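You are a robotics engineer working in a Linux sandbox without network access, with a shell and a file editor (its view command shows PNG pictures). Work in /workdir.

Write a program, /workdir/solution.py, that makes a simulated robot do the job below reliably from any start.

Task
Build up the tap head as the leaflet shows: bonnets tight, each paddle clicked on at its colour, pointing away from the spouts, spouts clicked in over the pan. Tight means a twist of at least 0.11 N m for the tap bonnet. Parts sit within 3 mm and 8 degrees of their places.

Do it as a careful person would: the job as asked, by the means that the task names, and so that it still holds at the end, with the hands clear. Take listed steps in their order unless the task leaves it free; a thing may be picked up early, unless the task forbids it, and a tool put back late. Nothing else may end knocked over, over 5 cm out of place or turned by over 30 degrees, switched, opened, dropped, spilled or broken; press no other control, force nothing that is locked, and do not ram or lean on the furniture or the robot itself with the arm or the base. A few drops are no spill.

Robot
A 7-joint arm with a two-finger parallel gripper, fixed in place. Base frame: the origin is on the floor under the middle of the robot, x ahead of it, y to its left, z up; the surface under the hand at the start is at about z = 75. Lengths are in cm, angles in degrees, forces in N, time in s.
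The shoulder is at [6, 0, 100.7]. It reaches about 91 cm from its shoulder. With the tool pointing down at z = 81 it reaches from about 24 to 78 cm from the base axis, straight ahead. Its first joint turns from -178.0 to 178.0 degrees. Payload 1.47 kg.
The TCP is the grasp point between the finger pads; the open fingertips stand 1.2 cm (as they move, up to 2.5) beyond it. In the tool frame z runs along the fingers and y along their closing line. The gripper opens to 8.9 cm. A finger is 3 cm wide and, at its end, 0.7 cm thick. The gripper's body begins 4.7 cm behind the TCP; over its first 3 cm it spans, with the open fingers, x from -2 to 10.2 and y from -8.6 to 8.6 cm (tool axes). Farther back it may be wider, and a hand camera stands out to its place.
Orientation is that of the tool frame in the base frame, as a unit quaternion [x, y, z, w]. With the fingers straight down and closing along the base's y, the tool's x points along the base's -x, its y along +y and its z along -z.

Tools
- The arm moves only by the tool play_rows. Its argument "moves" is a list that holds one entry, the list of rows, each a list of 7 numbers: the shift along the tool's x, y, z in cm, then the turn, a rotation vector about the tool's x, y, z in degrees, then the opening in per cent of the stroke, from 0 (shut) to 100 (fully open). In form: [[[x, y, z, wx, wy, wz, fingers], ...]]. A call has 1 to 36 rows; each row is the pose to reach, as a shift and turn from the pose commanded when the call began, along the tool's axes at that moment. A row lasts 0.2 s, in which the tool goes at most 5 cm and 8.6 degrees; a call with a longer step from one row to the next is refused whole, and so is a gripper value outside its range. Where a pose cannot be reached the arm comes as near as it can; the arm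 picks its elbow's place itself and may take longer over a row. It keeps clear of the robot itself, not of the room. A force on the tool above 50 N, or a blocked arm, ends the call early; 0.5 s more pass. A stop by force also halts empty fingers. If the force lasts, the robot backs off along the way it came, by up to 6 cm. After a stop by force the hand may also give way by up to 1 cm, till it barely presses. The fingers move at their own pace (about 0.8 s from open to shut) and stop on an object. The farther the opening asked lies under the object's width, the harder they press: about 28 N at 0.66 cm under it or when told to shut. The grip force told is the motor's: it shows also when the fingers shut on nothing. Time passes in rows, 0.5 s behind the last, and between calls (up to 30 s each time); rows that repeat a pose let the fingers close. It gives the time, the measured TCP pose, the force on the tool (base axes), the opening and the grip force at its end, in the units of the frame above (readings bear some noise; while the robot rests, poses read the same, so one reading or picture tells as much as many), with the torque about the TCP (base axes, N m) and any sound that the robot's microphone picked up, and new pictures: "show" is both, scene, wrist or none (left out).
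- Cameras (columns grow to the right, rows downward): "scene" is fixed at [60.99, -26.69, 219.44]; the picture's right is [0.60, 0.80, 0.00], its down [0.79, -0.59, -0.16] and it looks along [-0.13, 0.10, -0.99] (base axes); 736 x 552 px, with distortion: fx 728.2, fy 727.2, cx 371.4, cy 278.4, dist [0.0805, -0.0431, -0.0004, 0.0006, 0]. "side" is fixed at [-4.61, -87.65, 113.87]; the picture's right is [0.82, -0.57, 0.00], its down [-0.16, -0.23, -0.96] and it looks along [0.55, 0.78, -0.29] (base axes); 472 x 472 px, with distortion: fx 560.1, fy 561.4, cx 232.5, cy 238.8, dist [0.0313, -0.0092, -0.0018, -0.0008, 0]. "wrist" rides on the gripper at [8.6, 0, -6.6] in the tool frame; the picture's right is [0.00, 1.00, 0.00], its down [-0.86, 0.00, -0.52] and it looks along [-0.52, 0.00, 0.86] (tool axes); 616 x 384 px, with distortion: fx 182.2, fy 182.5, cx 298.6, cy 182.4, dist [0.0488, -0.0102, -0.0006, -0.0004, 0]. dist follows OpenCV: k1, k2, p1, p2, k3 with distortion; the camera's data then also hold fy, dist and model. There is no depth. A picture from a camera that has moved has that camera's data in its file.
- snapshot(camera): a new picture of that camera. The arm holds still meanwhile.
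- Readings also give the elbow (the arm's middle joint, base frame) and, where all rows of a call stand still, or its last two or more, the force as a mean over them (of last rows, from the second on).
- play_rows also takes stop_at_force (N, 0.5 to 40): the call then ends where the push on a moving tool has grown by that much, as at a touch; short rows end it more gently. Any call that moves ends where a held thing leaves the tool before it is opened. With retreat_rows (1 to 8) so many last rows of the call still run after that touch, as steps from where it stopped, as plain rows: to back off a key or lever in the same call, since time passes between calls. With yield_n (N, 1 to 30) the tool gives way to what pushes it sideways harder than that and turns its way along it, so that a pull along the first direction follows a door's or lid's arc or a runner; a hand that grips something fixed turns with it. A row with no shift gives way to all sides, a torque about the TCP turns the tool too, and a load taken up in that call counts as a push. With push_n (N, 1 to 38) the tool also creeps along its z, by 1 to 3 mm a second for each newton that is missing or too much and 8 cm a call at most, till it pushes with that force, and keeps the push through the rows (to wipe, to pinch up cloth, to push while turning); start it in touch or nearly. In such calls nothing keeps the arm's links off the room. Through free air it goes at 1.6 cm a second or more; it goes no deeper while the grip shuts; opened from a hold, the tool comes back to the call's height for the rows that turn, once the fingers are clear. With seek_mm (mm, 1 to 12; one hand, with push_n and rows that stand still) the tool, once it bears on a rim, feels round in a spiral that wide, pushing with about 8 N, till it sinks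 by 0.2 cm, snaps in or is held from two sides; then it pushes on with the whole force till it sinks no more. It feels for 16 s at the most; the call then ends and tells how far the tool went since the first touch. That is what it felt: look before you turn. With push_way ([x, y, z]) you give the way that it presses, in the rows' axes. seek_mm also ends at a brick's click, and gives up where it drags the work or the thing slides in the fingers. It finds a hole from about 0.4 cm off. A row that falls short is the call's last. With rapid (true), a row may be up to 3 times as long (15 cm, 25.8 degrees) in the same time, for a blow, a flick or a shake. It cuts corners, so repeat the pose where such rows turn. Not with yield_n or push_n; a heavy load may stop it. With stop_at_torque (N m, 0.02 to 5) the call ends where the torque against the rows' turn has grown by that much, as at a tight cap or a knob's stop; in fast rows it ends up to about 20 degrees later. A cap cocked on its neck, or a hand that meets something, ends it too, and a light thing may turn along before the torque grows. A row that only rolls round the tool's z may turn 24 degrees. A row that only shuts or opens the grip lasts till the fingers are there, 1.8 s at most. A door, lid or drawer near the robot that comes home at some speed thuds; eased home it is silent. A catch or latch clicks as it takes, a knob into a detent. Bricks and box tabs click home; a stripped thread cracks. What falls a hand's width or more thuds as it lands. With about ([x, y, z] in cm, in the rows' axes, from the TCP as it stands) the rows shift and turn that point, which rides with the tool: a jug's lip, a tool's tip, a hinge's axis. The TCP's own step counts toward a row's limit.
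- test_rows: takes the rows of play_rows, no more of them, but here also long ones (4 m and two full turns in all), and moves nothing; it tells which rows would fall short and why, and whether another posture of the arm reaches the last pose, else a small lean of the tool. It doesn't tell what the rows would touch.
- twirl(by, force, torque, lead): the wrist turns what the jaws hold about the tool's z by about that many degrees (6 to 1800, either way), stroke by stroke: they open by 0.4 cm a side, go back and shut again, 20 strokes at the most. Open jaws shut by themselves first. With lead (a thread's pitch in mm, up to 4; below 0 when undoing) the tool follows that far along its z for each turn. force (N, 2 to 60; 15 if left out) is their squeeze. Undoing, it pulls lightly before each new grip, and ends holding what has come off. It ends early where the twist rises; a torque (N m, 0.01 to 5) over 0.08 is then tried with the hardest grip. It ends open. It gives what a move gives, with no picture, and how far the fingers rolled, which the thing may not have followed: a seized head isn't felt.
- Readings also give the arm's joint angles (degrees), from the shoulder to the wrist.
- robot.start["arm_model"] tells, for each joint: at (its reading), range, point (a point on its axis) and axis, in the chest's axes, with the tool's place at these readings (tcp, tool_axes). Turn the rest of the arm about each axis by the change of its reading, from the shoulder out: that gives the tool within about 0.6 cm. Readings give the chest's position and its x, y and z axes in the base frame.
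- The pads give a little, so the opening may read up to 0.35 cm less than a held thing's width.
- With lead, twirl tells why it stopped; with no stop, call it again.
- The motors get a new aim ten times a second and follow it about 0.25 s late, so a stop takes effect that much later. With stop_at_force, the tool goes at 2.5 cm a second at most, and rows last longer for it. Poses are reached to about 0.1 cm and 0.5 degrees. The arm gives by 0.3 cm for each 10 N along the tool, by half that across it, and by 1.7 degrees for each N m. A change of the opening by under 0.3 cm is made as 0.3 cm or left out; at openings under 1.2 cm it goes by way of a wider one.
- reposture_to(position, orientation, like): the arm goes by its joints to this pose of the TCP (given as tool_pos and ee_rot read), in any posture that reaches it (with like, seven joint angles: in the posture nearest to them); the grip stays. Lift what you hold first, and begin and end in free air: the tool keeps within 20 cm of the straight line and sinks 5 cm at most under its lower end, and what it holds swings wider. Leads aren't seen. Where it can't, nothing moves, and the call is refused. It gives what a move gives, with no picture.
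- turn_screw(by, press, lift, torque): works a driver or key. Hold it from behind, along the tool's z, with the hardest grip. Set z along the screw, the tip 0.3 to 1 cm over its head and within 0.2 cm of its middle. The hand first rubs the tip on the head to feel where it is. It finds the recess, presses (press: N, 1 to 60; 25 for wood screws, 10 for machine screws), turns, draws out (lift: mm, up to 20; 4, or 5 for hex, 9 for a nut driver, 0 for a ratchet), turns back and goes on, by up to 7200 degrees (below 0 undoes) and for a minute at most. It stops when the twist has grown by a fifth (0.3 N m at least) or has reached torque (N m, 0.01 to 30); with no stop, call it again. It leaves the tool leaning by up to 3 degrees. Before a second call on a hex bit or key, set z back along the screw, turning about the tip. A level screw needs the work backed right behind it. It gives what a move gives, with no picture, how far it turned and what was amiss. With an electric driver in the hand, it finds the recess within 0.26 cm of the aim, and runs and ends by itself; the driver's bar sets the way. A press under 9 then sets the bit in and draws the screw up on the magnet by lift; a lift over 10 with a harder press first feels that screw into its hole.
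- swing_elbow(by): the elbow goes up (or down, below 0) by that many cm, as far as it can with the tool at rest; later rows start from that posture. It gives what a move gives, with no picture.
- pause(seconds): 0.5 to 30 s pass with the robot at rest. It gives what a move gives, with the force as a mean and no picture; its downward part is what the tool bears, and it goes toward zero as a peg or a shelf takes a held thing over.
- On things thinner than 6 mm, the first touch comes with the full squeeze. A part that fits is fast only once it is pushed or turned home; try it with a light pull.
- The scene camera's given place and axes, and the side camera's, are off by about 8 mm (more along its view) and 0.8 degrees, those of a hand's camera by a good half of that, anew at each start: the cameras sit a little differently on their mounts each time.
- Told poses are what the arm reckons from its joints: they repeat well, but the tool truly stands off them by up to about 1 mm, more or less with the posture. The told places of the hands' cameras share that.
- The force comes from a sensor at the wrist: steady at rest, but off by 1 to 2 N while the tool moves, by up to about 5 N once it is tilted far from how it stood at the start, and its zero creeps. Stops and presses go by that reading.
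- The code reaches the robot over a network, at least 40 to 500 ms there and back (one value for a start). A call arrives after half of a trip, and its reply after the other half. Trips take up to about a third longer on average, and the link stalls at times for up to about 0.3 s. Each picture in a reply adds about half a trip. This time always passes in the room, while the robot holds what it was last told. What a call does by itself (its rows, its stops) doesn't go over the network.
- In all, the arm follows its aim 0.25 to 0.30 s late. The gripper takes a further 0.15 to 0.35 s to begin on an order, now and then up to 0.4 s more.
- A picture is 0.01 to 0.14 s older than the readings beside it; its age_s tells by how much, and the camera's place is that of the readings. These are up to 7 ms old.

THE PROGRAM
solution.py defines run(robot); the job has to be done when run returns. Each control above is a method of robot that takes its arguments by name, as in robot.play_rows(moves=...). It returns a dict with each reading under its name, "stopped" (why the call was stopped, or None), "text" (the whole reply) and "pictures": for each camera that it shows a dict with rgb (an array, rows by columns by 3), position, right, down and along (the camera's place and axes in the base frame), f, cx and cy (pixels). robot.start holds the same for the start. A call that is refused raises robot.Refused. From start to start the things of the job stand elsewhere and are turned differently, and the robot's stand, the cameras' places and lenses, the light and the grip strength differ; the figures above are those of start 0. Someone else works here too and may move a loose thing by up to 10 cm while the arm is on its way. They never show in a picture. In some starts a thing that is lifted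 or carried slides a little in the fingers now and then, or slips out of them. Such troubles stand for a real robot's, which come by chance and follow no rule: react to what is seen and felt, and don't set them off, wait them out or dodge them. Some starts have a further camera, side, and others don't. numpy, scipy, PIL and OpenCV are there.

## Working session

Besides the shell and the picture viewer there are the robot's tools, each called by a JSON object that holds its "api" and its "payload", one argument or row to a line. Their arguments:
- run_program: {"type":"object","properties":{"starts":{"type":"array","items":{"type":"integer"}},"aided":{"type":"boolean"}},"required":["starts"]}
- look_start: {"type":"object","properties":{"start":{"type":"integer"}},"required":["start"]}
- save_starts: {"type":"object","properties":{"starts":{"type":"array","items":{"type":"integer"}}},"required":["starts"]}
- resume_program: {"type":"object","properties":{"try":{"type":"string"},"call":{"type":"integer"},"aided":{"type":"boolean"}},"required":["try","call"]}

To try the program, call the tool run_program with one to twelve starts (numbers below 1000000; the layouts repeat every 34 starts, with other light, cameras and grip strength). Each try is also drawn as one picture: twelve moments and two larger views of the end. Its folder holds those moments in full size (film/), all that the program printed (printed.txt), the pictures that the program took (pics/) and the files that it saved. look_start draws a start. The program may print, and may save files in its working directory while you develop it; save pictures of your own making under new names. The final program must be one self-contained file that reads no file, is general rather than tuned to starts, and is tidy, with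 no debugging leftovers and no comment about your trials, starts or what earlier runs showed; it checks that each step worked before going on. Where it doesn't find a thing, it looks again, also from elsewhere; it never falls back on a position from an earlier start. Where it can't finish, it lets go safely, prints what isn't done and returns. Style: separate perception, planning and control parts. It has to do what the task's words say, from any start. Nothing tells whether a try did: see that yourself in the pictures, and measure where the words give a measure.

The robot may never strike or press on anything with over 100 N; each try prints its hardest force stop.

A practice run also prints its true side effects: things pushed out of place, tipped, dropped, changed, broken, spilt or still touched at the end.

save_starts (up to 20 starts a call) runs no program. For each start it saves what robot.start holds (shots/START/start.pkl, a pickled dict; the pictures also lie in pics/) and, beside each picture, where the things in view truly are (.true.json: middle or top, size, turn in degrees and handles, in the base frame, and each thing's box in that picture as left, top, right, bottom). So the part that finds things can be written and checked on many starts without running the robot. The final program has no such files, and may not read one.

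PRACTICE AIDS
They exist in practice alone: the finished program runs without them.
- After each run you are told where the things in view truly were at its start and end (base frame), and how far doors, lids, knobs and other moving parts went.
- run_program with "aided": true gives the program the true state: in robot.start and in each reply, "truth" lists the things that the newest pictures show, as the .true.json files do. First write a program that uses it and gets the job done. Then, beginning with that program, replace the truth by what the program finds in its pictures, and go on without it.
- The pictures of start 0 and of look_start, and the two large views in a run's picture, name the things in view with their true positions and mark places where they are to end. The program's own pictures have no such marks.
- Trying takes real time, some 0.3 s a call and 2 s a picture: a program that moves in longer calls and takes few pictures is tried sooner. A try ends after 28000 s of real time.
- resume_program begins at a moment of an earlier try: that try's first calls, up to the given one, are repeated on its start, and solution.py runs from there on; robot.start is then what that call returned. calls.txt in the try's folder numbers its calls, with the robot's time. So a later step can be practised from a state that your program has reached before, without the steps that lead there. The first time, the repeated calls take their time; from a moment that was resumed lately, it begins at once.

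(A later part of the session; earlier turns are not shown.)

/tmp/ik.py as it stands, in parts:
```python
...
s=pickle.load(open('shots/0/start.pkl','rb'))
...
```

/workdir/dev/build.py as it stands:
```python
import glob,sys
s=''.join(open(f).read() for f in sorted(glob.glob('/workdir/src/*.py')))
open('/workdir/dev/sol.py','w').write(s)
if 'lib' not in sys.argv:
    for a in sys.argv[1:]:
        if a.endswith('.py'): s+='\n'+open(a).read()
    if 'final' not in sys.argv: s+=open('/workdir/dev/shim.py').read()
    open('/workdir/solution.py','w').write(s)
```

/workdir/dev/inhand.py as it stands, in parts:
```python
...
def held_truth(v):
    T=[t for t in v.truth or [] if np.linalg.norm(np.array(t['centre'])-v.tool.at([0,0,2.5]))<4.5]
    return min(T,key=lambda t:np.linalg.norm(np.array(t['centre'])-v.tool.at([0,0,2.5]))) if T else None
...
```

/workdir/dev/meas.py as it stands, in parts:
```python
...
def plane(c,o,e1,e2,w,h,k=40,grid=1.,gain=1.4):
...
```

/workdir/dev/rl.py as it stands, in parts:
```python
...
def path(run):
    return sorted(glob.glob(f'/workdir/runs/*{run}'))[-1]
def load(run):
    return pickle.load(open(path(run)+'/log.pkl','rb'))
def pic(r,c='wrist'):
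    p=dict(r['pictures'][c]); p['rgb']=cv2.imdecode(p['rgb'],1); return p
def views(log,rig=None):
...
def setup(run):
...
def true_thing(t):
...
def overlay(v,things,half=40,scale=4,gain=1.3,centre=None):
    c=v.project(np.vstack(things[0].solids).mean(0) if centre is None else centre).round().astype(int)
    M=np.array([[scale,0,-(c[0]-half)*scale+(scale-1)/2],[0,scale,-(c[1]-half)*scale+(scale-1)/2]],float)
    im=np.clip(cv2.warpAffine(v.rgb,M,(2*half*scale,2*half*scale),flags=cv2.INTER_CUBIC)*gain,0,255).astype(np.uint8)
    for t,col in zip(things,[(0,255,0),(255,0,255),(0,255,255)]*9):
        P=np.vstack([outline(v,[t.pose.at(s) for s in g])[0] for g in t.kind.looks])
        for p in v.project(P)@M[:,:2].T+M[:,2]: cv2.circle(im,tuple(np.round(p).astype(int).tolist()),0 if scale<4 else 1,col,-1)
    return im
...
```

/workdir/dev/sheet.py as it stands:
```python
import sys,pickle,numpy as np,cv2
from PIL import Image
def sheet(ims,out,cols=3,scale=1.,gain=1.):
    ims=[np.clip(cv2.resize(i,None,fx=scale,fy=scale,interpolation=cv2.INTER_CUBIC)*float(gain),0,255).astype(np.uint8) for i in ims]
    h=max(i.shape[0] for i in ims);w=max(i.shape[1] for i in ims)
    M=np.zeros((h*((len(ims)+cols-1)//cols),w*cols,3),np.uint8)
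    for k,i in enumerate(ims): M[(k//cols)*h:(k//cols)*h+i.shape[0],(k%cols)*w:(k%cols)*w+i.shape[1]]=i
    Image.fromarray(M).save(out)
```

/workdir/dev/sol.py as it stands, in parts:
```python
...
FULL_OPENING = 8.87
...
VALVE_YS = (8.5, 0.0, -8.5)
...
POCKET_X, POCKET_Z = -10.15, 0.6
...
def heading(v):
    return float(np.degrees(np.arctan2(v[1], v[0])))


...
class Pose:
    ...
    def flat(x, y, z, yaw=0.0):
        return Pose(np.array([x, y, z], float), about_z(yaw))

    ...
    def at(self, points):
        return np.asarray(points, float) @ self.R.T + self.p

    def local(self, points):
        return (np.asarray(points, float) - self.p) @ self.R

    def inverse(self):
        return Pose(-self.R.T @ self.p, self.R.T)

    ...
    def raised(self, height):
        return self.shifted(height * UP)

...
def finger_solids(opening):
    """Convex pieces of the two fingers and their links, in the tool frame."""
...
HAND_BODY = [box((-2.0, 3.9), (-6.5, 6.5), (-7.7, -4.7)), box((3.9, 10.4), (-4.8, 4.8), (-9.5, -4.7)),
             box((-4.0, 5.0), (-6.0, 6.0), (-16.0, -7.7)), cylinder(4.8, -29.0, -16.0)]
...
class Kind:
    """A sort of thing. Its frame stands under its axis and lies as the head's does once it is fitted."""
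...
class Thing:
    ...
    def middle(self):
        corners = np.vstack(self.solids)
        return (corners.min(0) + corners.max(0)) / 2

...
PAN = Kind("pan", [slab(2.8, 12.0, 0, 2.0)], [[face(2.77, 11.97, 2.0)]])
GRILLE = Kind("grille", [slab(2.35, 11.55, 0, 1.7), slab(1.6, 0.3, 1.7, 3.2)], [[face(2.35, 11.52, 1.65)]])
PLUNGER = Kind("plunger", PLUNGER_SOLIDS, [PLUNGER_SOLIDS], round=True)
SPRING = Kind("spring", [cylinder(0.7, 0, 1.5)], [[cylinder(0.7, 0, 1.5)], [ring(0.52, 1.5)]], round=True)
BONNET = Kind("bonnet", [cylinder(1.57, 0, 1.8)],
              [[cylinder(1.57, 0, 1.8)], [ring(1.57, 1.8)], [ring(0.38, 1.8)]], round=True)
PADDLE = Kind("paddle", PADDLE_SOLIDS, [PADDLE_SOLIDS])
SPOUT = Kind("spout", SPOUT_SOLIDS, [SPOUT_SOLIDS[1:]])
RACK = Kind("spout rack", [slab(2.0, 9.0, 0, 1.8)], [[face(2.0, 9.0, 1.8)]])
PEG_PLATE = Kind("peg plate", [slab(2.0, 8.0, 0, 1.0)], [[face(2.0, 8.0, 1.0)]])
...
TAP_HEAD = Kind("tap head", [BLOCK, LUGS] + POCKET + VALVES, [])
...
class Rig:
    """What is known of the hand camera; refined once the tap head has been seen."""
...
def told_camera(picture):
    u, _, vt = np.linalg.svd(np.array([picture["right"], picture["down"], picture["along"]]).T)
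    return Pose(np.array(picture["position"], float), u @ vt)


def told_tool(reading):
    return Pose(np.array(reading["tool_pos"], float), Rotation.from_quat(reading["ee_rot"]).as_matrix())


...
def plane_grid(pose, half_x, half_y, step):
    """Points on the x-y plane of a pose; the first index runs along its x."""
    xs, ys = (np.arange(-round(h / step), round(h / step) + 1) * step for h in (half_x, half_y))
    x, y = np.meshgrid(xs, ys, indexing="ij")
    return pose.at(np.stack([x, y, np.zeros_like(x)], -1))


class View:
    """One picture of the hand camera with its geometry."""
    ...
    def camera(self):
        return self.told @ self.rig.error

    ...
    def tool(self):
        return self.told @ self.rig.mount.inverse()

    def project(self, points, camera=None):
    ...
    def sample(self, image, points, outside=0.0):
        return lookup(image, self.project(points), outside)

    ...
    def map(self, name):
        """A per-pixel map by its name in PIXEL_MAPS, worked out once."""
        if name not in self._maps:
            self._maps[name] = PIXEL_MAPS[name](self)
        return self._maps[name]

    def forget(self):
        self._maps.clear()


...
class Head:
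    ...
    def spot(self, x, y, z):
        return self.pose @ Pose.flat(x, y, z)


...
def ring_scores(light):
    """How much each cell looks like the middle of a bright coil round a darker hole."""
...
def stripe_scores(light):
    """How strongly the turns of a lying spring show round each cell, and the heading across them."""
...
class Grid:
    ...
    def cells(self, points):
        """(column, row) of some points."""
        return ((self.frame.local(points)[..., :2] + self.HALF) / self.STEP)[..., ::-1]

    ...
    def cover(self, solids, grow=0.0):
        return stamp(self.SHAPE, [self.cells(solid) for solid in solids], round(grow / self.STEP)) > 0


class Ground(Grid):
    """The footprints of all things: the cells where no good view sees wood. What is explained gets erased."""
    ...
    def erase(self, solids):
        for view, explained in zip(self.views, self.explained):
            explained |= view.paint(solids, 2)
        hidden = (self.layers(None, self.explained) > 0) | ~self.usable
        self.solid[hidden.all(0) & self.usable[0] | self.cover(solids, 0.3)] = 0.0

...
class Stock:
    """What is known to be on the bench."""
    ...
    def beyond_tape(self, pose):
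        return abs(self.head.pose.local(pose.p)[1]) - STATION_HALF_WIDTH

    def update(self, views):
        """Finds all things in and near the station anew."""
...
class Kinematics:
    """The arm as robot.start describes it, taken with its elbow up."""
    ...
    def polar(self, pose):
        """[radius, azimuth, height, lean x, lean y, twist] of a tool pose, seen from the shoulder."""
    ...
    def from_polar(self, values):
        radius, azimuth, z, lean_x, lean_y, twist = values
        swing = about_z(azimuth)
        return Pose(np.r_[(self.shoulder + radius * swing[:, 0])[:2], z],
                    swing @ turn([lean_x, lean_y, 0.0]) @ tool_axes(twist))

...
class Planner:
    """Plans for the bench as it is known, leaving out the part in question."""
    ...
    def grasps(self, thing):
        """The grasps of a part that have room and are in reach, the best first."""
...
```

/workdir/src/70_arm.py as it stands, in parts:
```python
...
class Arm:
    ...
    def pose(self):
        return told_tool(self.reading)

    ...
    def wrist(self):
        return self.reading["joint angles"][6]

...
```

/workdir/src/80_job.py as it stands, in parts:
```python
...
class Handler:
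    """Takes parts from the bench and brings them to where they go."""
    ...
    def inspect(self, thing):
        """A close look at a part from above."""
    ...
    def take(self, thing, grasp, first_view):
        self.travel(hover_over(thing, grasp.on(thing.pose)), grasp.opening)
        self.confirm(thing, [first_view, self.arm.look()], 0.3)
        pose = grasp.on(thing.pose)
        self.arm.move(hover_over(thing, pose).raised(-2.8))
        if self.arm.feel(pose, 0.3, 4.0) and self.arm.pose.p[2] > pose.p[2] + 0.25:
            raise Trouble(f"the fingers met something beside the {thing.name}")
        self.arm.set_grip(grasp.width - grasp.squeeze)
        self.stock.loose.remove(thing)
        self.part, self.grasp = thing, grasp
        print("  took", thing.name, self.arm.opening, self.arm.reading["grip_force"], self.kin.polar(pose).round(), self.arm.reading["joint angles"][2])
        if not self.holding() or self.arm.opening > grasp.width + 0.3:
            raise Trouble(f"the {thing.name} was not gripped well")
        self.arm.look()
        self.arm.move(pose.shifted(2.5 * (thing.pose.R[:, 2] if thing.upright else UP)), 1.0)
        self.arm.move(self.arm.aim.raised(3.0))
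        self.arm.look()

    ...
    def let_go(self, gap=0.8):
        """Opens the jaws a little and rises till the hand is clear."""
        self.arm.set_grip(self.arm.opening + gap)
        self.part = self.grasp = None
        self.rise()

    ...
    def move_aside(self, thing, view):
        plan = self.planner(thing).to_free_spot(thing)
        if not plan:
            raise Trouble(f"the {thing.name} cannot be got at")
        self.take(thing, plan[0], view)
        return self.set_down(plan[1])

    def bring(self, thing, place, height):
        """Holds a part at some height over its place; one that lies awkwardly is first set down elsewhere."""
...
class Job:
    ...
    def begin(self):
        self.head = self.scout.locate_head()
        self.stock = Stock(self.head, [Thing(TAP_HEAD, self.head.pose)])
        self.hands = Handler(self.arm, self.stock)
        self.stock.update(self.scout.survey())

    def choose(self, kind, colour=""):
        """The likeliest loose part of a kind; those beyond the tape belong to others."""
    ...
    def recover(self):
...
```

```bash
cd /workdir; sed -n '/blue valve.s spring/,$p' runs/019_start107/out.txt | head -14 | cut -c1-130; echo; sed -n '/the pan/,/does not/p' runs/019_start109/out.txt | cut -c1-130; echo; sed -n '/blue valve.s spout/,$p' runs/019_start110/out.txt | cut -c1-130; cat > /tmp/d.py <<'E'
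from rl import *
import sys
ims=[]
for run,ids in (('019_start107',(195,218)),('019_start109',(69,71,75,82,90)),('019_start110',(401,))):
    log=load(run); vs,_=views(log); print([v.i for v in vs if ids[0]-8<v.i<ids[-1]+8])
    for i in ids: ims.append(min(vs,key=lambda v:abs(v.i-i)).rgb)
sheet(ims,'v/a.png',3,.8,1.2)
E
dev/py /tmp/d.py
```

```text
[193] the blue valve's spring
[201]   seen spring 1.34 [ 0.64 -1.65] [50.87 18.3  77.49]
[203]   seen spring 0.28 [0. 0.] [50.87 18.3  77.49]
[206]   took spring 1.56 19.7 [ 49.  23.  80.   0.  -0. 122.] 23.5
[218]   seen spring 0.0 [0. 0.] [54.98  8.21 75.69]
[218] TROUBLE the spring is not where it was
[245]   seen spring 1.06 [-0.74  0.02] [53.58  8.12 75.7 ]
[247]   seen spring 0.3 [0. 0.] [53.58  8.12 75.7 ]
[249] TROUBLE the fingers met something beside the spring
[273]   seen spring 1.26 [-0.89 -0.82] [53.64  8.18 75.7 ]
[276]   seen spring 0.36 [0. 0.] [53.64  8.18 75.7 ]
[278] TROUBLE the fingers met something beside the spring
[303]   seen spring 0.99 [-0.    1.17] [59.21  4.84 75.7 ]
[305]   seen spring 0.22 [0. 0.] [59.21  4.84 75.7 ]

[70] the pan
[72]   seen pan 0.4 [-0.46  0.1 ] [33.18  9.62 75.  ]
[74]   seen pan 0.41 [ 0.01 -0.05] [33.18  9.58 75.  ]
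[77]   took pan 5.6 22.2 [ 29.  19.  78.   0.  -0. 240.] 12.3
[85]   down True 1.65
[86]   seek [-0.09 -0.22  0.47] stopped in row 4: it sank and bears again, or is held from t
[87]   down True 0.43
[88]   seek [-0.15 -0.28  0.18] stopped in row 4: it sank and bears again, or is held from t
[91] the grille
[93]   seen grille 0.64 [-0.12 -0.02] [ 32.15 -21.34  75.  ]
[95]   seen grille 0.58 [0.01 0.01] [ 32.15 -21.33  75.  ]
[98]   took grille 0.61 27.5 [ 34. -39.  79.   0.  -0. 230.] -11.0
[105]   down True 0.96
[106]   seek [-0.36 -0.21  0.81] None
[107]   down True 0.81
[108]   seek [-0.16 -0.7   0.82] None
[109]   down True 0.81
[110]   seek [ 0.03 -0.33  0.8 ] None
[110] TROUBLE the grille does not go in

[389] the blue valve's spout
[391]   seen spout 0.43 [-0.05 -0.13] [63.44 25.55 75.08]
[393]   seen spout 0.44 [-0.02  0.01] [63.42 25.57 75.08]
[396]   took spout 1.0 28.4 [ 63.  24.  82.   3.   1. 290.] 9.9
[403]   down True 3.41
[404]   seek [ 0.07 -1.1   2.01] stopped in row 4: it sank and bears again, or is held from t
[405]   down True 2.04
[406]   seek [ 0.22 -1.05  0.72] stopped in row 4: it sank and bears again, or is held from t
[407]   down True 0.77
[408]   seek [-0.57 -1.3   0.51] None
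[408] TROUBLE the spout does not go in
[435] AID []
[189, 193, 195, 197, 199, 201, 203, 207, 210, 212, 218, 223, 225]
[65, 67, 70, 72, 74, 78, 81, 84, 91, 93, 95]
[397, 400, 402]
```

View /workdir/v/a.png

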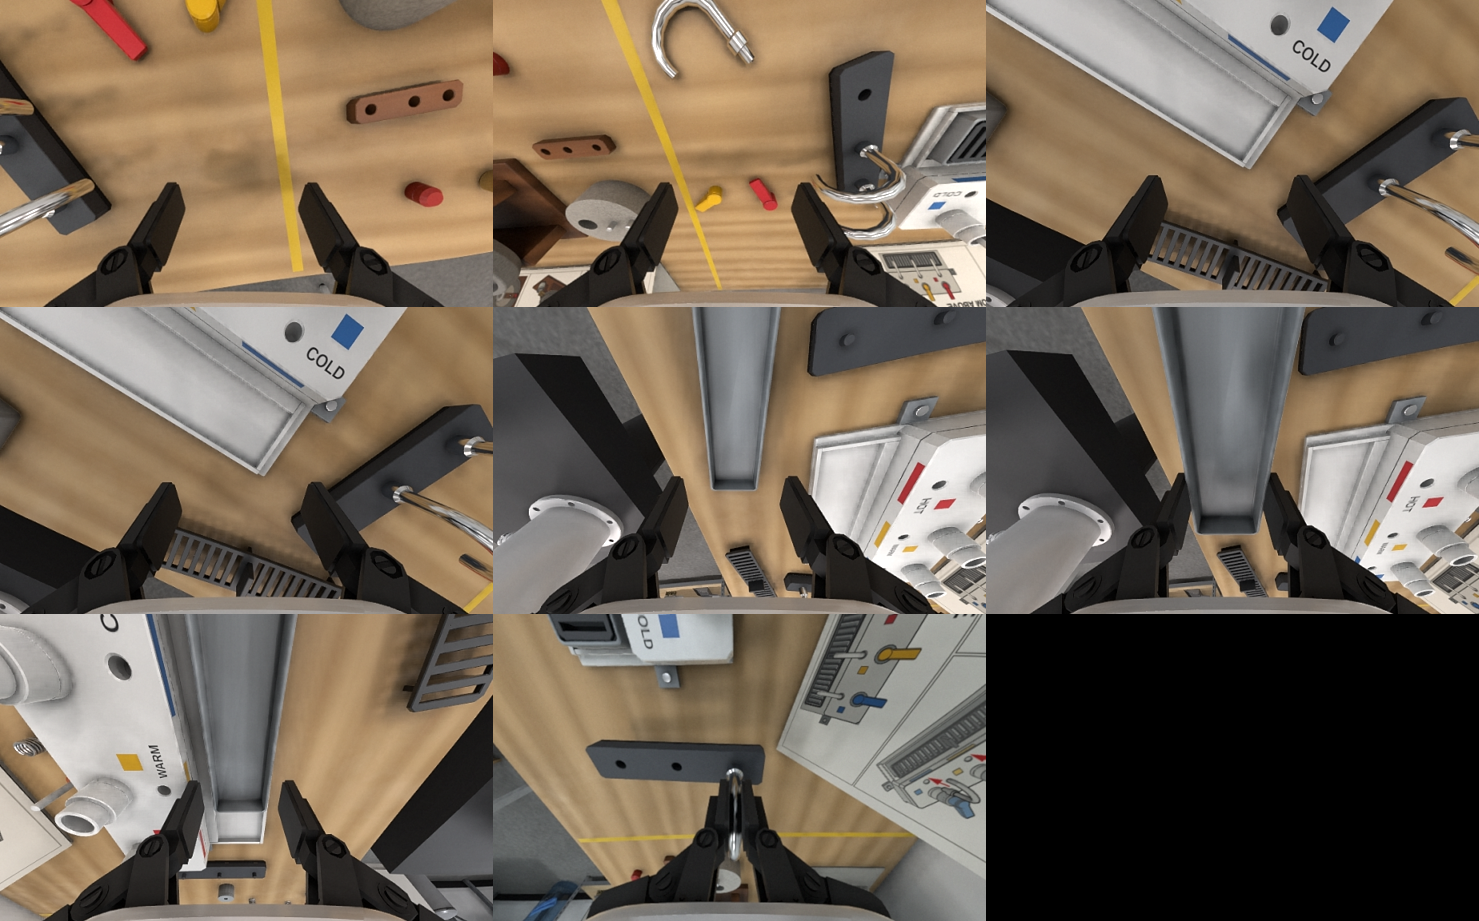

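```bash
cd /workdir; cat > dev/surveys.py <<'E'
"""all recorded surveys: (run, k, views, head, rig, true things, fixed)"""
from rl import *
import os,sys
def surveys(run):
    log,vs,rig,head=setup(run); groups=[]; prev=None
    for v in vs:
        if 'survey' in v.where or 'calibrate' in v.where:
            if not prev or len(groups[-1])>=(18 if len(groups)==1 else 10) : groups.append([])
            groups[-1].append(v); prev=True
        else: prev=False
    for k,g in enumerate(groups):
        if len(g)<10: continue
        T={}
        for v in g:
            for t in v.truth or []:
                key=next((q for q in T if q[0]==t['name'] and np.linalg.norm(np.array(q[1])-t['centre'])<.4),(t['name'],tuple(t['centre']))); T[key]=t
        T=[x for x in map(true_thing,T.values()) if x]
        onhead=lambda t: abs(head.pose.local(t.middle)[1])<12 and t.middle[2]>76.5 and -12<head.pose.local(t.middle)[0]<3 and not(t.kind is SPRING and t.middle[2]<78)
        fixed=[Thing(TAP_HEAD,head.pose)]+[t for t in T if onhead(t)]
        yield k,g,head,rig,[t for t in T if not onhead(t)],fixed,Kinematics(log[0][2])
def aided_runs():
    return [os.path.basename(p) for p in sorted(glob.glob('/workdir/runs/0*')) if int(os.path.basename(p)[:3])>=14 and os.path.exists(p+'/log.pkl') and 'truth' in load(os.path.basename(p))[0][2] and not p.endswith(('014_start5','014_start16','015_start53'))]
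PLACES={PAN:(POCKET_X,0,.6),GRILLE:(POCKET_X,0,1),PLUNGER:(0,8.5,4.6),SPRING:(0,0,6.3),BONNET:(0,0,6.6),PADDLE:(0,0,7.8),SPOUT:(-4,0,2.7)}
def check(run):
  res=[]
  for k,g,head,rig,T,fixed,kin in surveys(run):
    if k>2: break
    st=Stock(head,fixed); st.update(g); out=[]
    H=lambda t: head.pose.local(t.middle)[:2].round().astype(int).tolist()
    for t in T:
        d=min([np.linalg.norm(t.middle-h.middle) for h in st.loose if h.kind is t.kind]+[9])
        x,y=H(t)
        if d>.7 and not (t.kind is SPRING and -14<x<-5 and abs(y)<14): out.append(f'MISS {t.name}{H(t)}')
    for h in st.loose:
        if h.kind in PLACES and h.kind is not SPOUT and st.beyond_tape(h.pose)<3 and min([np.linalg.norm(t.middle-h.middle) for t in T if h.kind is t.kind]+[9])>.7: out.append(f'false {h.name}{H(h)}{h.support:.2f}')
    pickle.dump((head.pose.p,head.pose.R,head.colours,[(t.kind.name,t.pose.p,t.pose.R,t.colour,t.support,t.kind.solids if t.kind.name=='leaflet' else None) for t in fixed+st.loose],len(fixed),st.unknown.astype(np.float16),[(t.kind.name,t.pose.p,t.pose.R) for t in T]),open(f'/tmp/stock_{run}_{k}.pkl','wb'))
    for v in g: v.forget()
    if out: res.append(f"{run} {k} {' | '.join(out)}")
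  return res
if __name__=='__main__':
    from multiprocessing import Pool
    cv2.setNumThreads(1)
    with Pool(2,maxtasksperchild=1) as p:
        for r in p.imap(check,sys.argv[1:] or aided_runs()):
            for l in r: print(l,flush=True)
E
time dev/py dev/surveys.py 2>&1 | tail -70
```

```text
014_start10 0 false spring[-14, 20]0.25 | false spring[0, 22]0.24
015_start36 0 false spring[-13, 21]0.25
015_start50 0 false spring[-18, 23]0.25 | false spring[-3, 25]0.24
015_start62 0 false spring[-13, 21]0.25 | false spring[5, 43]0.48
016_start0 0 false spring[-14, 20]0.25
016_start0 1 false spring[-14, 20]0.24
016_start0 2 false spring[-14, 20]0.25
017_start80 0 false spring[-16, 21]0.24
017_start82 0 false spring[-14, 20]0.25 | false spring[-13, 22]0.24
017_start89 0 false spring[-13, 22]0.26
017_start96 0 false spring[-13, 21]0.27 | false spring[5, 43]0.46
018_start102 1 false spring[1, 20]0.25 | false spring[14, -7]0.28 | false spring[18, 20]0.31
018_start102 2 false spring[13, -13]0.28 | false spring[14, -7]0.28 | false spring[18, 20]0.31
018_start107 2 false spring[16, -14]0.27
018_start112 0 false spring[-13, 21]0.26
018_start113 1 false spring[13, -12]0.29
018_start113 2 false spring[13, -12]0.28
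018_start116 0 false spring[-14, 20]0.27
018_start116 1 false spring[-14, 20]0.25
018_start116 2 false spring[-14, 20]0.26
018_start134 1 false spring[11, -20]0.27
018_start134 2 false spring[12, -20]0.27
019_start104 0 false spring[-13, 21]0.25
019_start104 1 false spring[10, -19]0.30
019_start107 2 false spring[-22, -34]0.51 | false spring[-21, -40]0.48 | false spring[-21, -33]0.46
019_start108 1 MISS spout[-3, -27] | MISS spout[2, -23] | false spring[-8, -24]0.32 | false spring[0, -19]0.27 | false spring[1, -23]0.32 | false spring[1, -18]0.27 | false spring[8, -17]0.35
019_start108 2 MISS spout[-3, -27] | MISS spout[2, -23] | false spring[1, -22]0.34 | false spring[2, -17]0.35 | false spring[5, -15]0.30 | false spring[8, -17]0.32
019_start109 1 false spring[1, 20]0.27
019_start109 2 false spring[1, 20]0.27
019_start110 0 false spring[19, 16]0.29
019_start110 1 false spring[-26, -14]0.51 | false spring[-21, -13]0.42 | false spring[-20, -17]0.49 | false spring[19, 16]0.31
019_start114 0 false spring[-16, 21]0.27
019_start114 1 false spring[-16, 21]0.27 | false spring[-1, 21]0.25
019_start114 2 false spring[-16, 21]0.26 | false spring[-1, 21]0.25
019_start115 1 false spring[16, -20]0.31
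019_start117 0 false spring[-14, 20]0.24
019_start118 1 false spring[-16, 24]0.25
real	2m25.714s
user	4m30.627s
sys	0m12.205s
```

```bash
cd /workdir; cat > /tmp/d.py <<'E'
from surveys import *
ims=[]
for run,i,p in (('019_start107',152,(45.9,60.4,75)),('019_start114',155,None)):
    log,vs,rig,head=setup(run); v=min(vs,key=lambda v:abs(v.i-i))
    print([l for l in open(path(run)+'/out.txt') if l.startswith(f'[{i}]')][0],v.camera.p.round(1))
    ims.append(v.rgb)
    if p:
        pts=plane_grid(Pose.flat(*p).raised(1.4),2,2,.05); light=np.log(v.sample(v.map("light"),pts)+.15*v.map("level"))
        print(ring_scores(light)[20:-20,20:-20].max(), stripe_scores(light)[0][20:-20,20:-20].max())
        ims.append(overlay(v,[Thing(SPRING,Pose.flat(*p))],32,6,1))
for k,g,head,rig,T,fixed,kin in surveys('019_start108'):
    if k==1:
        st=Stock(head,fixed); gr=Ground(g,head); s0=gr.solid.copy(); st.update(g); print([(t.name,round(t.support,2),head.pose.local(t.middle)[:2].round()) for t in st.loose if t.kind is not SPRING])
        gr.erase([s for t in fixed for s in t.solids])
        ims.append(np.dstack([s0,gr.solid,st.unknown>0])[::-1,::-1]*255.)
sheet(ims,'v/a.png',2,1,1.)
E
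dev/py /tmp/d.py
```

```text
[152]   seen spring 0.0 [0. 0.] [45.81 60.49 75.  ]
 [42.8 55.4 88.2]
0.5595421 0.6964356
[155]   seen spring 0.0 [0. 0.] [37.99 14.75 75.  ]
 [38.  15.3 89.1]
[('leaflet', 0.0, array([26.,  5.])), ('peg plate', 0.48, array([-7., 22.])), ('spout rack', 0.26, array([ 15., -10.])), ('spout', 0.22, array([15., -7.])), ('spout', 0.25, array([15., -6.])), ('blue paddle', 0.7, array([ 15., -24.]))]
```

View /workdir/v/a.png

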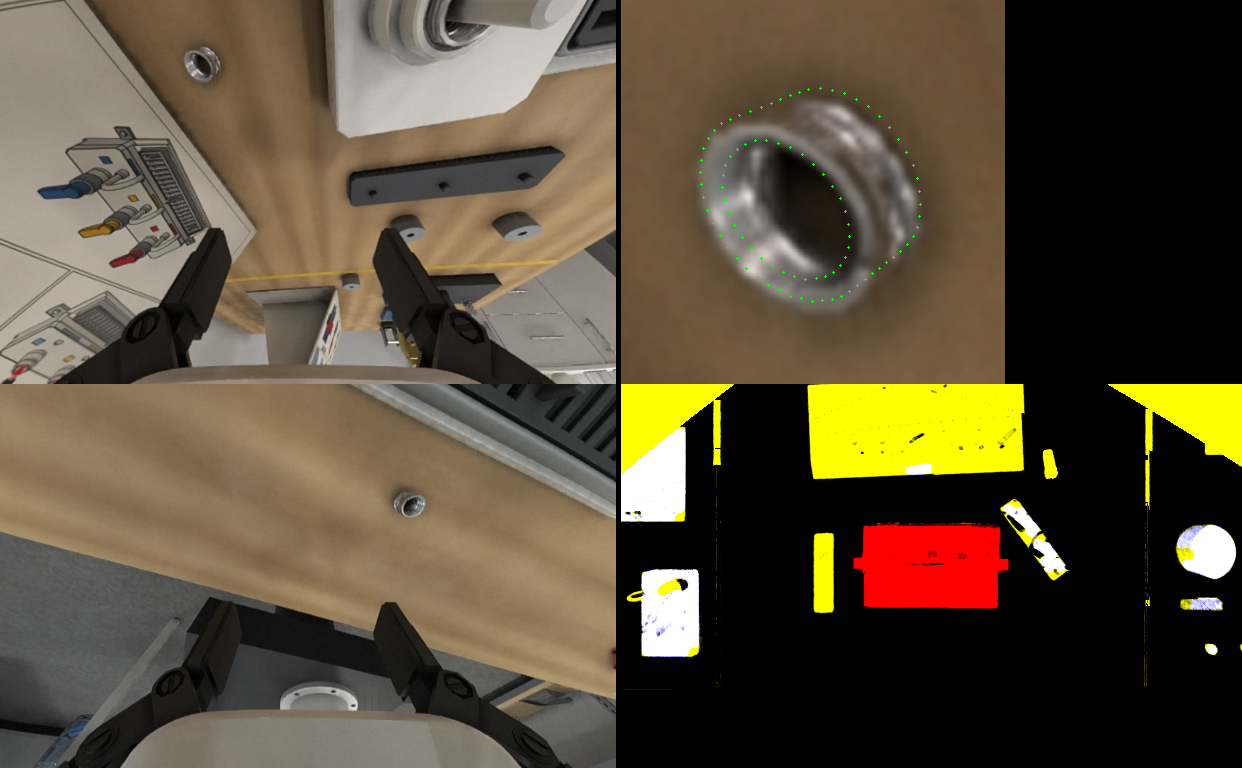

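```bash
cd /workdir; grep -l "left the tool" runs/01[6-9]*/out.txt; cat > dev/carry.py <<'E'
def run(robot):
    job = Job(robot); job.begin(); h = job.hands; n = 0
    order = [(BONNET, ""), (PADDLE, "red"), (PLUNGER, ""), (GRILLE, "")] * 6 + [(PAN, "")] * 3
    for kind, colour in order:
        try:
            t = job.choose(kind, colour)
            h.move_aside(t, h.inspect(t))
        except Trouble as e:
            print("TROUBLE", kind.name, e); n += 1
            if n > 6: break
            try: job.recover()
            except Exception as e: print("X", e); break
    print("done")
E
python dev/build.py dev/carry.py
```

```text
runs/018_start107/out.txt
runs/018_start116/out.txt
```

{"api": "run_program", "payload": {
  "starts": [116,107],
  "aided": true
}}

```text
start 116: the program ran to its end; ended at 846 s after 529 calls; force stops 0; side effects: none; picture: runs/020_start116/film.png
truly, at the start (base frame, cm): drip pan middle [28.1, 20.1, 76.0], turned -95.0 degrees; drip grille middle [26.6, -14.6, 76.6], turned -91.0 degrees; tap plunger middle [35.2, -8.6, 77.3], turned 30.0 degrees; tap spring middle [57.9, 6.1, 75.7], turned -55.0 degrees; tap plunger middle [45.9, 26.9, 77.3], turned 137.0 degrees; tap spring middle [62.1, 32.2, 75.7], turned -119.0 degrees; tap plunger middle [47.8, 22.7, 77.3], turned 104.0 degrees; tap spring middle [43.7, -3.1, 76.9], turned -31.0 degrees; tap bonnet middle [36.6, 29.4, 75.9], turned 84.0 degrees; red tap paddle middle [28.0, -33.6, 76.0], turned -6.0 degrees; spout middle [35.5, -26.3, 79.3], turned 0.0 degrees; tap bonnet middle [38.5, 35.7, 75.9], turned 110.0 degrees; yellow tap paddle middle [35.2, -35.5, 76.0], turned 161.0 degrees; spout middle [41.5, -26.3, 79.3], turned 0.0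 degrees; tap bonnet middle [63.1, 13.9, 75.9], turned 93.0 degrees; blue tap paddle middle [51.2, -38.3, 76.0], turned 110.0 degrees
truly, at the end (base frame, cm): drip pan middle [28.3, 20.1, 76.0], turned -94.0 degrees; drip grille middle [29.8, -40.0, 76.6], turned 131.0 degrees; tap plunger middle [57.7, -27.9, 77.3], turned -33.0 degrees; tap spring middle [57.9, 6.1, 75.7], turned -55.0 degrees; tap plunger middle [45.9, 26.9, 77.3], turned 137.0 degrees; tap spring middle [62.1, 32.2, 75.7], turned -119.0 degrees; tap plunger middle [39.4, 28.0, 77.3], turned 70.0 degrees; tap spring middle [43.7, -3.1, 76.9], turned -31.0 degrees; tap bonnet middle [57.3, 24.0, 75.9], turned 54.0 degrees; red tap paddle middle [42.8, -41.4, 76.0], turned 125.0 degrees; spout middle [35.5, -26.3, 79.3], turned 0.0 degrees; tap bonnet middle [49.3, 32.0, 75.9], turned 50.0 degrees; yellow tap paddle middle [35.2, -35.5, 76.0], turned 161.0 degrees; spout middle [41.5, -26.3, 79.3], turned 0.0 degrees; tap bonnet middle [63.1, 13.9, 75.9], turned 93.0 degrees; blue tap paddle middle [51.2, -38.3, 76.0], turned 110.0 degrees
real 319 cpu 40 | [529] done

start 107: the program ran to its end; ended at 1047 s after 540 calls; force stops 0; side effects: none; picture: runs/020_start107/film.png
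truly, at the start (base frame, cm): drip pan middle [20.6, 40.0, 76.0], turned 131.0 degrees; drip grille middle [41.8, 14.3, 76.6], turned -50.0 degrees; tap plunger middle [32.3, 67.5, 77.3], turned -46.0 degrees; tap spring middle [14.9, 66.1, 75.7], turned -57.0 degrees; tap plunger middle [20.6, 69.0, 77.3], turned 144.0 degrees; tap spring middle [45.9, 60.4, 75.7], turned -175.0 degrees; tap plunger middle [46.7, 55.6, 77.3], turned 28.0 degrees; tap spring middle [57.4, 49.2, 75.7], turned 44.0 degrees; tap bonnet middle [12.4, 56.3, 75.9], turned 103.0 degrees; red tap paddle middle [66.1, 23.2, 76.0], turned 164.0 degrees; spout middle [52.8, 18.4, 79.3], turned 62.0 degrees; tap bonnet middle [21.5, 63.5, 75.9], turned 129.0 degrees; yellow tap paddle middle [72.7, 17.7, 76.0], turned -87.0 degrees; spout middle [55.6, 23.7, 79.3], turned 62.0 degrees; tap bonnet middle [14.4, 79.5, 75.9], turned 60.0 degrees; blue tap paddle middle [70.6, 43.1, 76.0], turned 162.0 degrees
truly, at the end (base frame, cm): drip pan middle [23.7, 39.1, 76.0], turned -44.0 degrees; drip grille middle [41.8, 14.3, 76.6], turned -50.0 degrees; tap plunger middle [32.3, 67.5, 77.3], turned -46.0 degrees; tap spring middle [14.9, 66.1, 75.7], turned -57.0 degrees; tap plunger middle [9.5, 61.7, 77.3], turned 128.0 degrees; tap spring middle [45.9, 60.4, 75.7], turned -175.0 degrees; tap plunger middle [63.5, 16.7, 77.3], turned -78.0 degrees; tap spring middle [57.4, 49.2, 75.7], turned 44.0 degrees; tap bonnet middle [12.4, 56.3, 75.9], turned 103.0 degrees; red tap paddle middle [56.2, 9.6, 76.0], turned -138.0 degrees; spout middle [52.8, 18.4, 79.3], turned 62.0 degrees; tap bonnet middle [21.5, 63.5, 75.9], turned 129.0 degrees; yellow tap paddle middle [72.7, 17.7, 76.0],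 turned -87.0 degrees; spout middle [55.6, 23.7, 79.3], turned 62.0 degrees; tap bonnet middle [5.3, 57.4, 75.9], turned -26.0 degrees; blue tap paddle middle [70.6, 43.1, 76.0], turned 162.0 degrees
real 367 cpu 41 | [540] done
```

```bash
cd /workdir; for k in 116 107; do echo == $k; grep -E "took|TROUBLE|X " runs/020_start$k/out.txt | awk '/took/ {printf "%s ", ($3=="red"?"paddle":$3)} !/took/ {print "\n" substr($0,1,100)}'; done; dev/py dev/inhand.py 020_start{116,107} | cut -c5-
```

```text
== 116
bonnet paddle 
[75] TROUBLE paddle the arm was stopped: stopped in row 20: the held thing left the tool; the comman
plunger grille bonnet paddle plunger 
[192] TROUBLE grille the grille cannot be got at
bonnet paddle plunger 
[269] TROUBLE grille the grille cannot be got at
bonnet paddle plunger 
[346] TROUBLE grille the grille cannot be got at
bonnet paddle plunger 
[422] TROUBLE grille the grille cannot be got at
bonnet paddle plunger 
[498] TROUBLE grille the grille cannot be got at
pan 
[529] TROUBLE pan the arm was stopped: stopped in row 4: the held thing left the tool; the commanded
== 107
bonnet paddle plunger 
[91] TROUBLE grille the grille cannot be got at
bonnet paddle plunger 
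[166] TROUBLE grille the grille cannot be got at
bonnet paddle plunger 
[241] TROUBLE grille the grille cannot be got at
bonnet paddle plunger 
[316] TROUBLE grille the grille cannot be got at
bonnet paddle plunger 
[391] TROUBLE grille the grille cannot be got at
bonnet paddle plunger 
[466] TROUBLE grille the grille cannot be got at
pan pan pan start116 70 red tap paddle [-2.02, 0.02, 1.74] t0 w2.17 | [-2.02, 0.09, 1.75] t0 w2.17
start116 127 drip grille [-0.23, -0.03, 2.78] t0 w0.59 | [-0.19, -0.05, 2.8] t0 w0.59 | [-0.15, 0.06, 3.43] t1 w0.59
start116 528 drip pan [-0.14, -0.1, 2.14] t0 w5.61
```

```bash
cd /workdir
cat > dev/dry.py <<'E'
"""dry run of the planning over recorded stocks"""
from rl import *
import os,sys,time
KINDS={k.name:k for k in (PAN,GRILLE,PLUNGER,SPRING,BONNET,PADDLE,SPOUT,RACK,PEG_PLATE,TAP_HEAD)}
def load_stock(f):
    hp,hR,hc,things,nf,unk,T=pickle.load(open(f,'rb')); head=Head(Pose(hp,hR),hc)
    things=[Thing(KINDS.get(n) or Kind(n,sol,[]),Pose(p,R),c,s) for n,p,R,c,s,sol in things]
    T=[Thing(KINDS[n],Pose(p,R)) for n,p,R in T]
    loose=[t for t in things[nf:] if t.kind is not SPRING]+[t for t in T if t.kind is SPRING]
    return Stock(head,things[:nf],loose,unk.astype(np.float32))
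def dry(f,verbose=False):
    st=load_stock(f); run=os.path.basename(f)[6:-6]; s=load(run)[0][2]; kin=Kinematics(s); head=st.head
    mount=told_tool(s).inverse()@told_camera(s['pictures']['wrist']); out=[]
    state={'aim':kin.from_polar([45,heading(head.pose.p-kin.shoulder),100,0,0,180])}
    class A:
        kinematics=kin; rig=Rig(mount); opening=FULL_OPENING; grip=FULL_OPENING; aim=state['aim']; reading={'grip_force':0,'joint angles':[0]*7}
        pose=property(lambda s:s.aim); wrist=property(lambda s:180-kin.polar(s.aim)[5])
        def follow(s,p,speed=0): s.aim=p[-1]; s.opening=s.grip; s.n=getattr(s,'n',0)+len(p)
        def move(s,g,speed=0): s.aim=g
        def feel(s,g,*a): s.aim=g; return False
        def set_grip(s,o): s.grip=o; s.opening=o+(.3 if o<s.opening else 0)
        def look(s): pass
    arm=A(); h=Handler(arm,st); h.confirm=lambda *a:None; h.holding=lambda:True
    for n in ('check_hold','note_hold'): setattr(h,n,lambda *a:None)
    sol.print=lambda *a:None
    st_=h.move_aside
    def aside(t,*a): out.append(f'(stage {t.name})'); return st_(t,*a)
    h.move_aside=aside
    jobs=[(None,t) for t in st.loose if t.kind is SPRING and -14.5<head.pose.local(t.middle)[0]<-5.5 and abs(head.pose.local(t.middle)[1])<13.5]
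    jobs+=[(PAN,(POCKET_X,0,.6),4.5,''),(GRILLE,(POCKET_X,0,1),3.5,'')]
    for k,x,z,ht in ((PLUNGER,0,4.6,4),(SPRING,0,6.45,4),(BONNET,0,6.0,4.4),(PADDLE,0,7.8,2.6),(SPOUT,-4,2.7,2.6)):
        jobs+=[(k,(x,y,z),ht,c if k is PADDLE else '') for y,c in zip(VALVE_YS,head.colours)]
    for j in jobs:
        t=j[1] if j[0] is None else max([t for t in st.loose if t.kind is j[0] and t.colour==j[3]],key=lambda t:t.support,default=None)
        if t is None: out.append(f'no {j[0].name}'); continue
        try:
            if j[0] is None: st_(t,h.inspect(t)); continue
            place=head.spot(*j[1]); seat=h.bring(t,place,j[2]); arm.aim=seat
            st.fixed.append(replace(h.part,pose=place)); h.let_go()
        except Trouble as e:
            out.append(f'FAIL {t.name} {head.pose.local(t.middle)[:2].round().tolist()} r{kin.polar(t.pose)[0]:.0f}: {e}')
            if verbose: import traceback; traceback.print_exc(); return st,h,t,kin
            h.part=h.grasp=None; arm.aim=state['aim']
            if t in st.loose: st.loose.remove(t)
    return f"{run} L{int(run.split('t')[-1])%34} {' | '.join(out)}" if out else ''
if __name__=='__main__':
    from multiprocessing import Pool
    cv2.setNumThreads(1)
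    with Pool(2) as p:
        for r in p.imap(dry,[f'/tmp/stock_{a}_0.pkl' for a in sys.argv[1:]] or sorted(glob.glob('/tmp/stock_*_0.pkl'))):
            if r: print(r,flush=True)
E
time dev/py dev/dry.py 2>&1 | tail -50
```

```text
014_start10 L10 (stage spring)
015_start36 L2 FAIL spring [10.0, 43.0] r80: no free way for the arm
015_start39 L5 (stage blue paddle)
015_start45 L11 (stage spring) | (stage spring) | (stage spring) | (stage spring) | FAIL spring [-15.0, 11.0] r44: no grasp fits the spring
015_start55 L21 (stage spring) | (stage spring) | (stage spring) | (stage spring)
015_start58 L24 (stage spring) | (stage spring) | (stage yellow paddle) | FAIL yellow paddle [-14.0, -32.0] r52: the yellow paddle cannot be got at
015_start62 L28 (stage spring) | FAIL spring [-7.0, 14.0] r56: the spring cannot be got at
015_start66 L32 (stage spring) | FAIL spring [4.0, 14.0] r68: the spring cannot be got at
017_start78 L10 (stage spring)
017_start79 L11 (stage spring) | (stage spring) | (stage spring) | (stage spring) | FAIL spring [-15.0, 11.0] r44: no grasp fits the spring
017_start80 L12 FAIL bonnet [16.0, 21.0] r71: no free way for the arm
017_start87 L19 (stage spring) | (stage spring) | (stage spring) | (stage spring) | FAIL spring [-10.0, 32.0] r54: no grasp fits the spring
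017_start89 L21 (stage spring) | (stage spring) | (stage spring) | (stage spring)
017_start92 L24 (stage spring) | (stage spring) | (stage yellow paddle) | FAIL yellow paddle [-14.0, -32.0] r52: the yellow paddle cannot be got at
017_start96 L28 (stage spring) | FAIL spring [-7.0, 15.0] r56: the spring cannot be got at
018_start107 L5 (stage red paddle) | (stage blue paddle)
018_start112 L10 FAIL spring [16.0, 20.0] r72: no free way for the arm | (stage spring)
018_start113 L11 (stage spring) | (stage spring) | (stage spring) | (stage spring) | FAIL spring [-15.0, 11.0] r44: no grasp fits the spring
018_start134 L32 (stage spring) | FAIL spring [4.0, 14.0] r68: the spring cannot be got at
019_start104 L2 FAIL spring [10.0, 43.0] r80: no free way for the arm
019_start107 L5 (stage red paddle) | (stage blue paddle)
019_start108 L6 (stage blue paddle) | FAIL blue paddle [15.0, -24.0] r70: the blue paddle cannot be got at
019_start114 L12 FAIL bonnet [16.0, 21.0] r71: no free way for the arm
real	3m4.703s
user	5m54.716s
sys	0m6.952s
```

```bash
cd /workdir; cat > /tmp/d.py <<'E'
from dry import *
import io,contextlib,collections
ims=[]
for a in sys.argv[1:]:
    with contextlib.redirect_stderr(io.StringIO()) as e: r=dry(f'/tmp/stock_{a}_0.pkl',True)
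    if isinstance(r,str): print(r); continue
    st,h,t,kin=r; print(a,t.name,t.upright,[l.split()[-1] for l in e.getvalue().splitlines() if 'File' in l][1:],e.getvalue().splitlines()[-1][12:],'held' if h.part else '', 'ngrasps',len(list(islice(Planner(kin,st,t).grasps(t),50))))
    P=Planner(kin,st,t); H=P.space.heights; im=cv2.applyColorMap((np.sqrt(H/27)*255).astype(np.uint8),cv2.COLORMAP_TURBO)[...,::-1].copy()
    c=P.space.cells(t.middle).round().astype(int); im[P.space.cover(t.solids)]=255
    im=np.pad(im,((80,80),(80,80),(0,0)))[c[1]:c[1]+160,c[0]:c[0]+160][::-1,::-1]; ims.append(im)
sheet(ims,'v/a.png',4,2,1.)
E
dev/py /tmp/d.py 015_start36 015_start45 015_start58 015_start62 015_start66 017_start80 017_start87 019_start108
```

```text
015_start36 spring True ['bring', 'inspect', 'travel', 'route']  no free way for the arm  ngrasps 28
015_start45 spring False ['bring']  no grasp fits the spring  ngrasps 50
015_start58 yellow paddle True ['bring', 'aside', 'move_aside']  the yellow paddle cannot be got at  ngrasps 0
015_start62 spring False ['bring', 'aside', 'move_aside']  the spring cannot be got at  ngrasps 0
015_start66 spring True ['bring', 'aside', 'move_aside']  the spring cannot be got at  ngrasps 0
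017_start80 bonnet True ['bring', 'take', 'travel', 'route']  no free way for the arm  ngrasps 50
017_start87 spring False ['bring']  no grasp fits the spring  ngrasps 50
019_start108 blue paddle True ['bring', 'aside', 'move_aside']  the blue paddle cannot be got at  ngrasps 0
```

View /workdir/v/a.png

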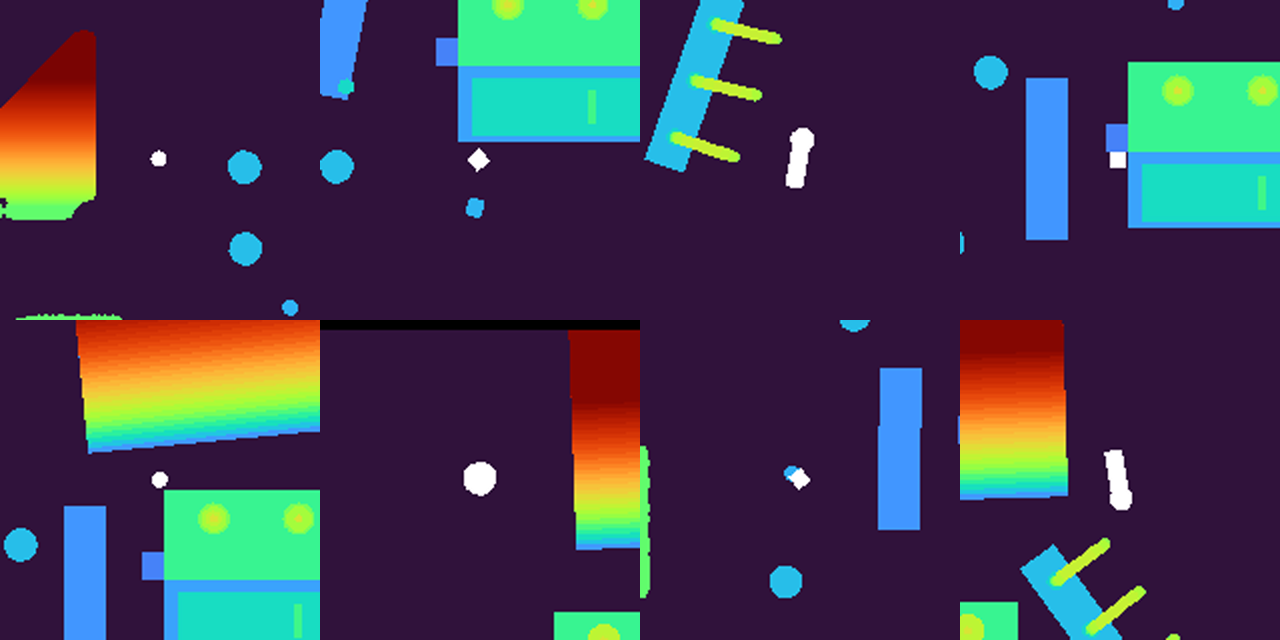

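```bash
cd /workdir; cat > /tmp/d.py <<'E'
from rl import *
ims=[]
for k in (79,80,82,83,87,89,92,96):
    log=load(f'017_start{k}'); S=[(i,e) for i,e in enumerate(log) if i and 'side' in e[2]['pictures']]
    if not S: continue
    for i,e in S:
        p=pic(e[2],'side'); tool=told_tool(log[i-1][2]); v=View(p,0,Rig(Pose(np.zeros(3),np.eye(3))))
        c=v.project(tool.at([0,0,-9])); sc=3.2;half=100
        M=np.array([[sc,0,-(c[0]-half)*sc],[0,sc,-(c[1]-half)*sc]]); im=np.clip(cv2.warpAffine(v.rgb,M,(int(2*half*sc),)*2,flags=cv2.INTER_CUBIC)*1.3,0,255).astype(np.uint8)
        for s in finger_solids(0)+HAND_BODY:
            h=cv2.convexHull((v.project(tool.at(s))@M[:,:2].T+M[:,2]).astype(np.int32)); cv2.polylines(im,[h],True,(0,255,0),1)
        ims.append(im); print(k,np.linalg.norm(v.camera.p-tool.p).round(),tool.local(v.camera.p).round())
    break
sheet(ims,'v/a.png',2,1,1.)
E
dev/py /tmp/d.py
```

```text
79 106.0 [-104.   -0.  -20.]
79 106.0 [  -0. -105.  -20.]
```

View /workdir/v/a.png

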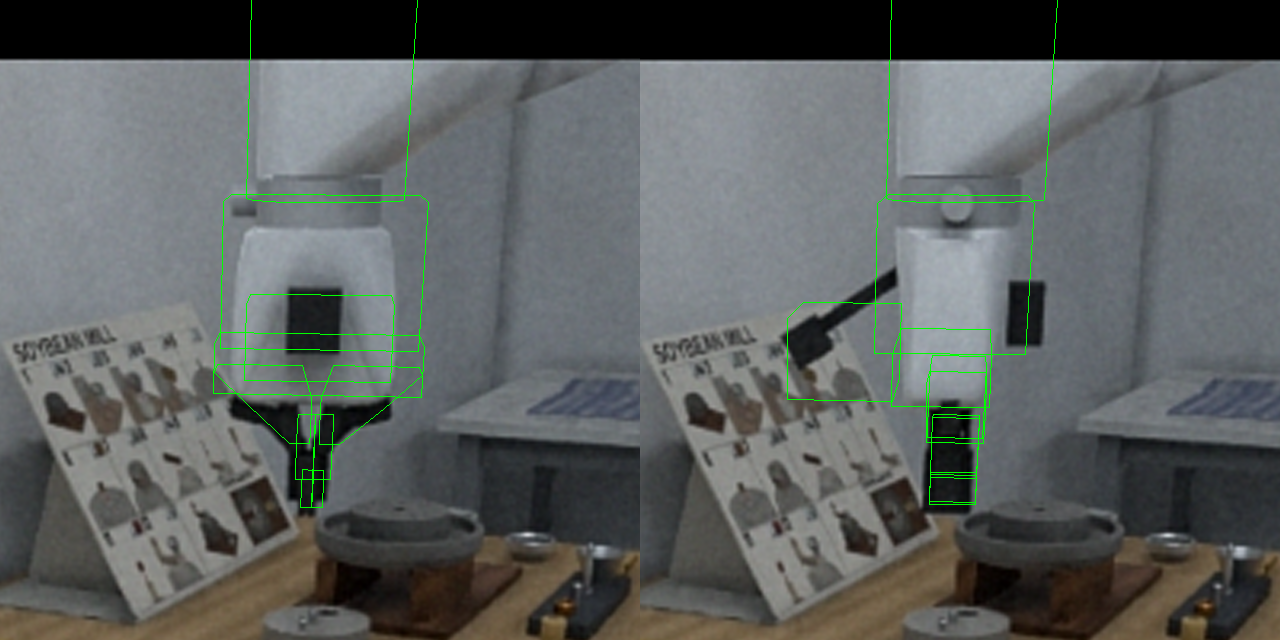

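```bash
cd /workdir; cat > dev/pairs.py <<'E'
"""in-hand picture pairs with truth: (run, A, B, thing at A, thing at B)"""
from surveys import *
from inhand import held_truth
def pairs(run):
    log,vs,rig,head=setup(run); A=None
    for v in vs:
        w=('>>>'+v.where).split('>')[-2]
        if w=='take' and 'set_grip' in log[v.i-1][3]: A=v
        elif w=='carry' and A is not None:
            a,b=held_truth(A),held_truth(v)
            if a and b and a['name']==b['name'] and a['tilt']<20:
                ta,tb=true_thing(a),true_thing(b)
                yield A,v,ta,tb,v.tool.local(b['centre'])-A.tool.local(a['centre']),(A.tool.inverse()@ta.pose).R.T@(v.tool.inverse()@tb.pose).R
            A=None
E
cat > /tmp/d.py <<'E'
from pairs import *
ims=[];seen=set()
for run in ('019_start104','019_start110'):
  for A,B,ta,tb,d,dR in pairs(run):
    big=np.linalg.norm(d[[0,2]])>.25
    if big or ta.kind not in seen:
        if not big: seen.add(ta.kind)
        if ta.kind in (PAN,GRILLE): continue
        print(run,A.i,ta.name,d.round(2))
        for v,t in ((A,ta),(B,tb)): ims.append(overlay(v,[Thing(t.kind,v.tool@A.tool.inverse()@ta.pose)],45,3,1.3,centre=v.tool.at([0,0,2])))
sheet(ims,'v/a.png',6,1,1.)
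E
dev/py /tmp/d.py
```

```text
019_start104 87 plunger [ 0.02  0.06 -0.01]
019_start104 161 spring [ 0.02 -0.03  0.08]
019_start104 212 bonnet [ 0.07  0.04 -0.34]
019_start104 238 bonnet [ 0.06  0.04 -0.05]
019_start104 291 red paddle [-0.08  0.12  0.06]
019_start104 368 spout [ 0.13 -0.04  0.07]
019_start110 302 yellow paddle [ 0.26 -0.14 -0.03]
```

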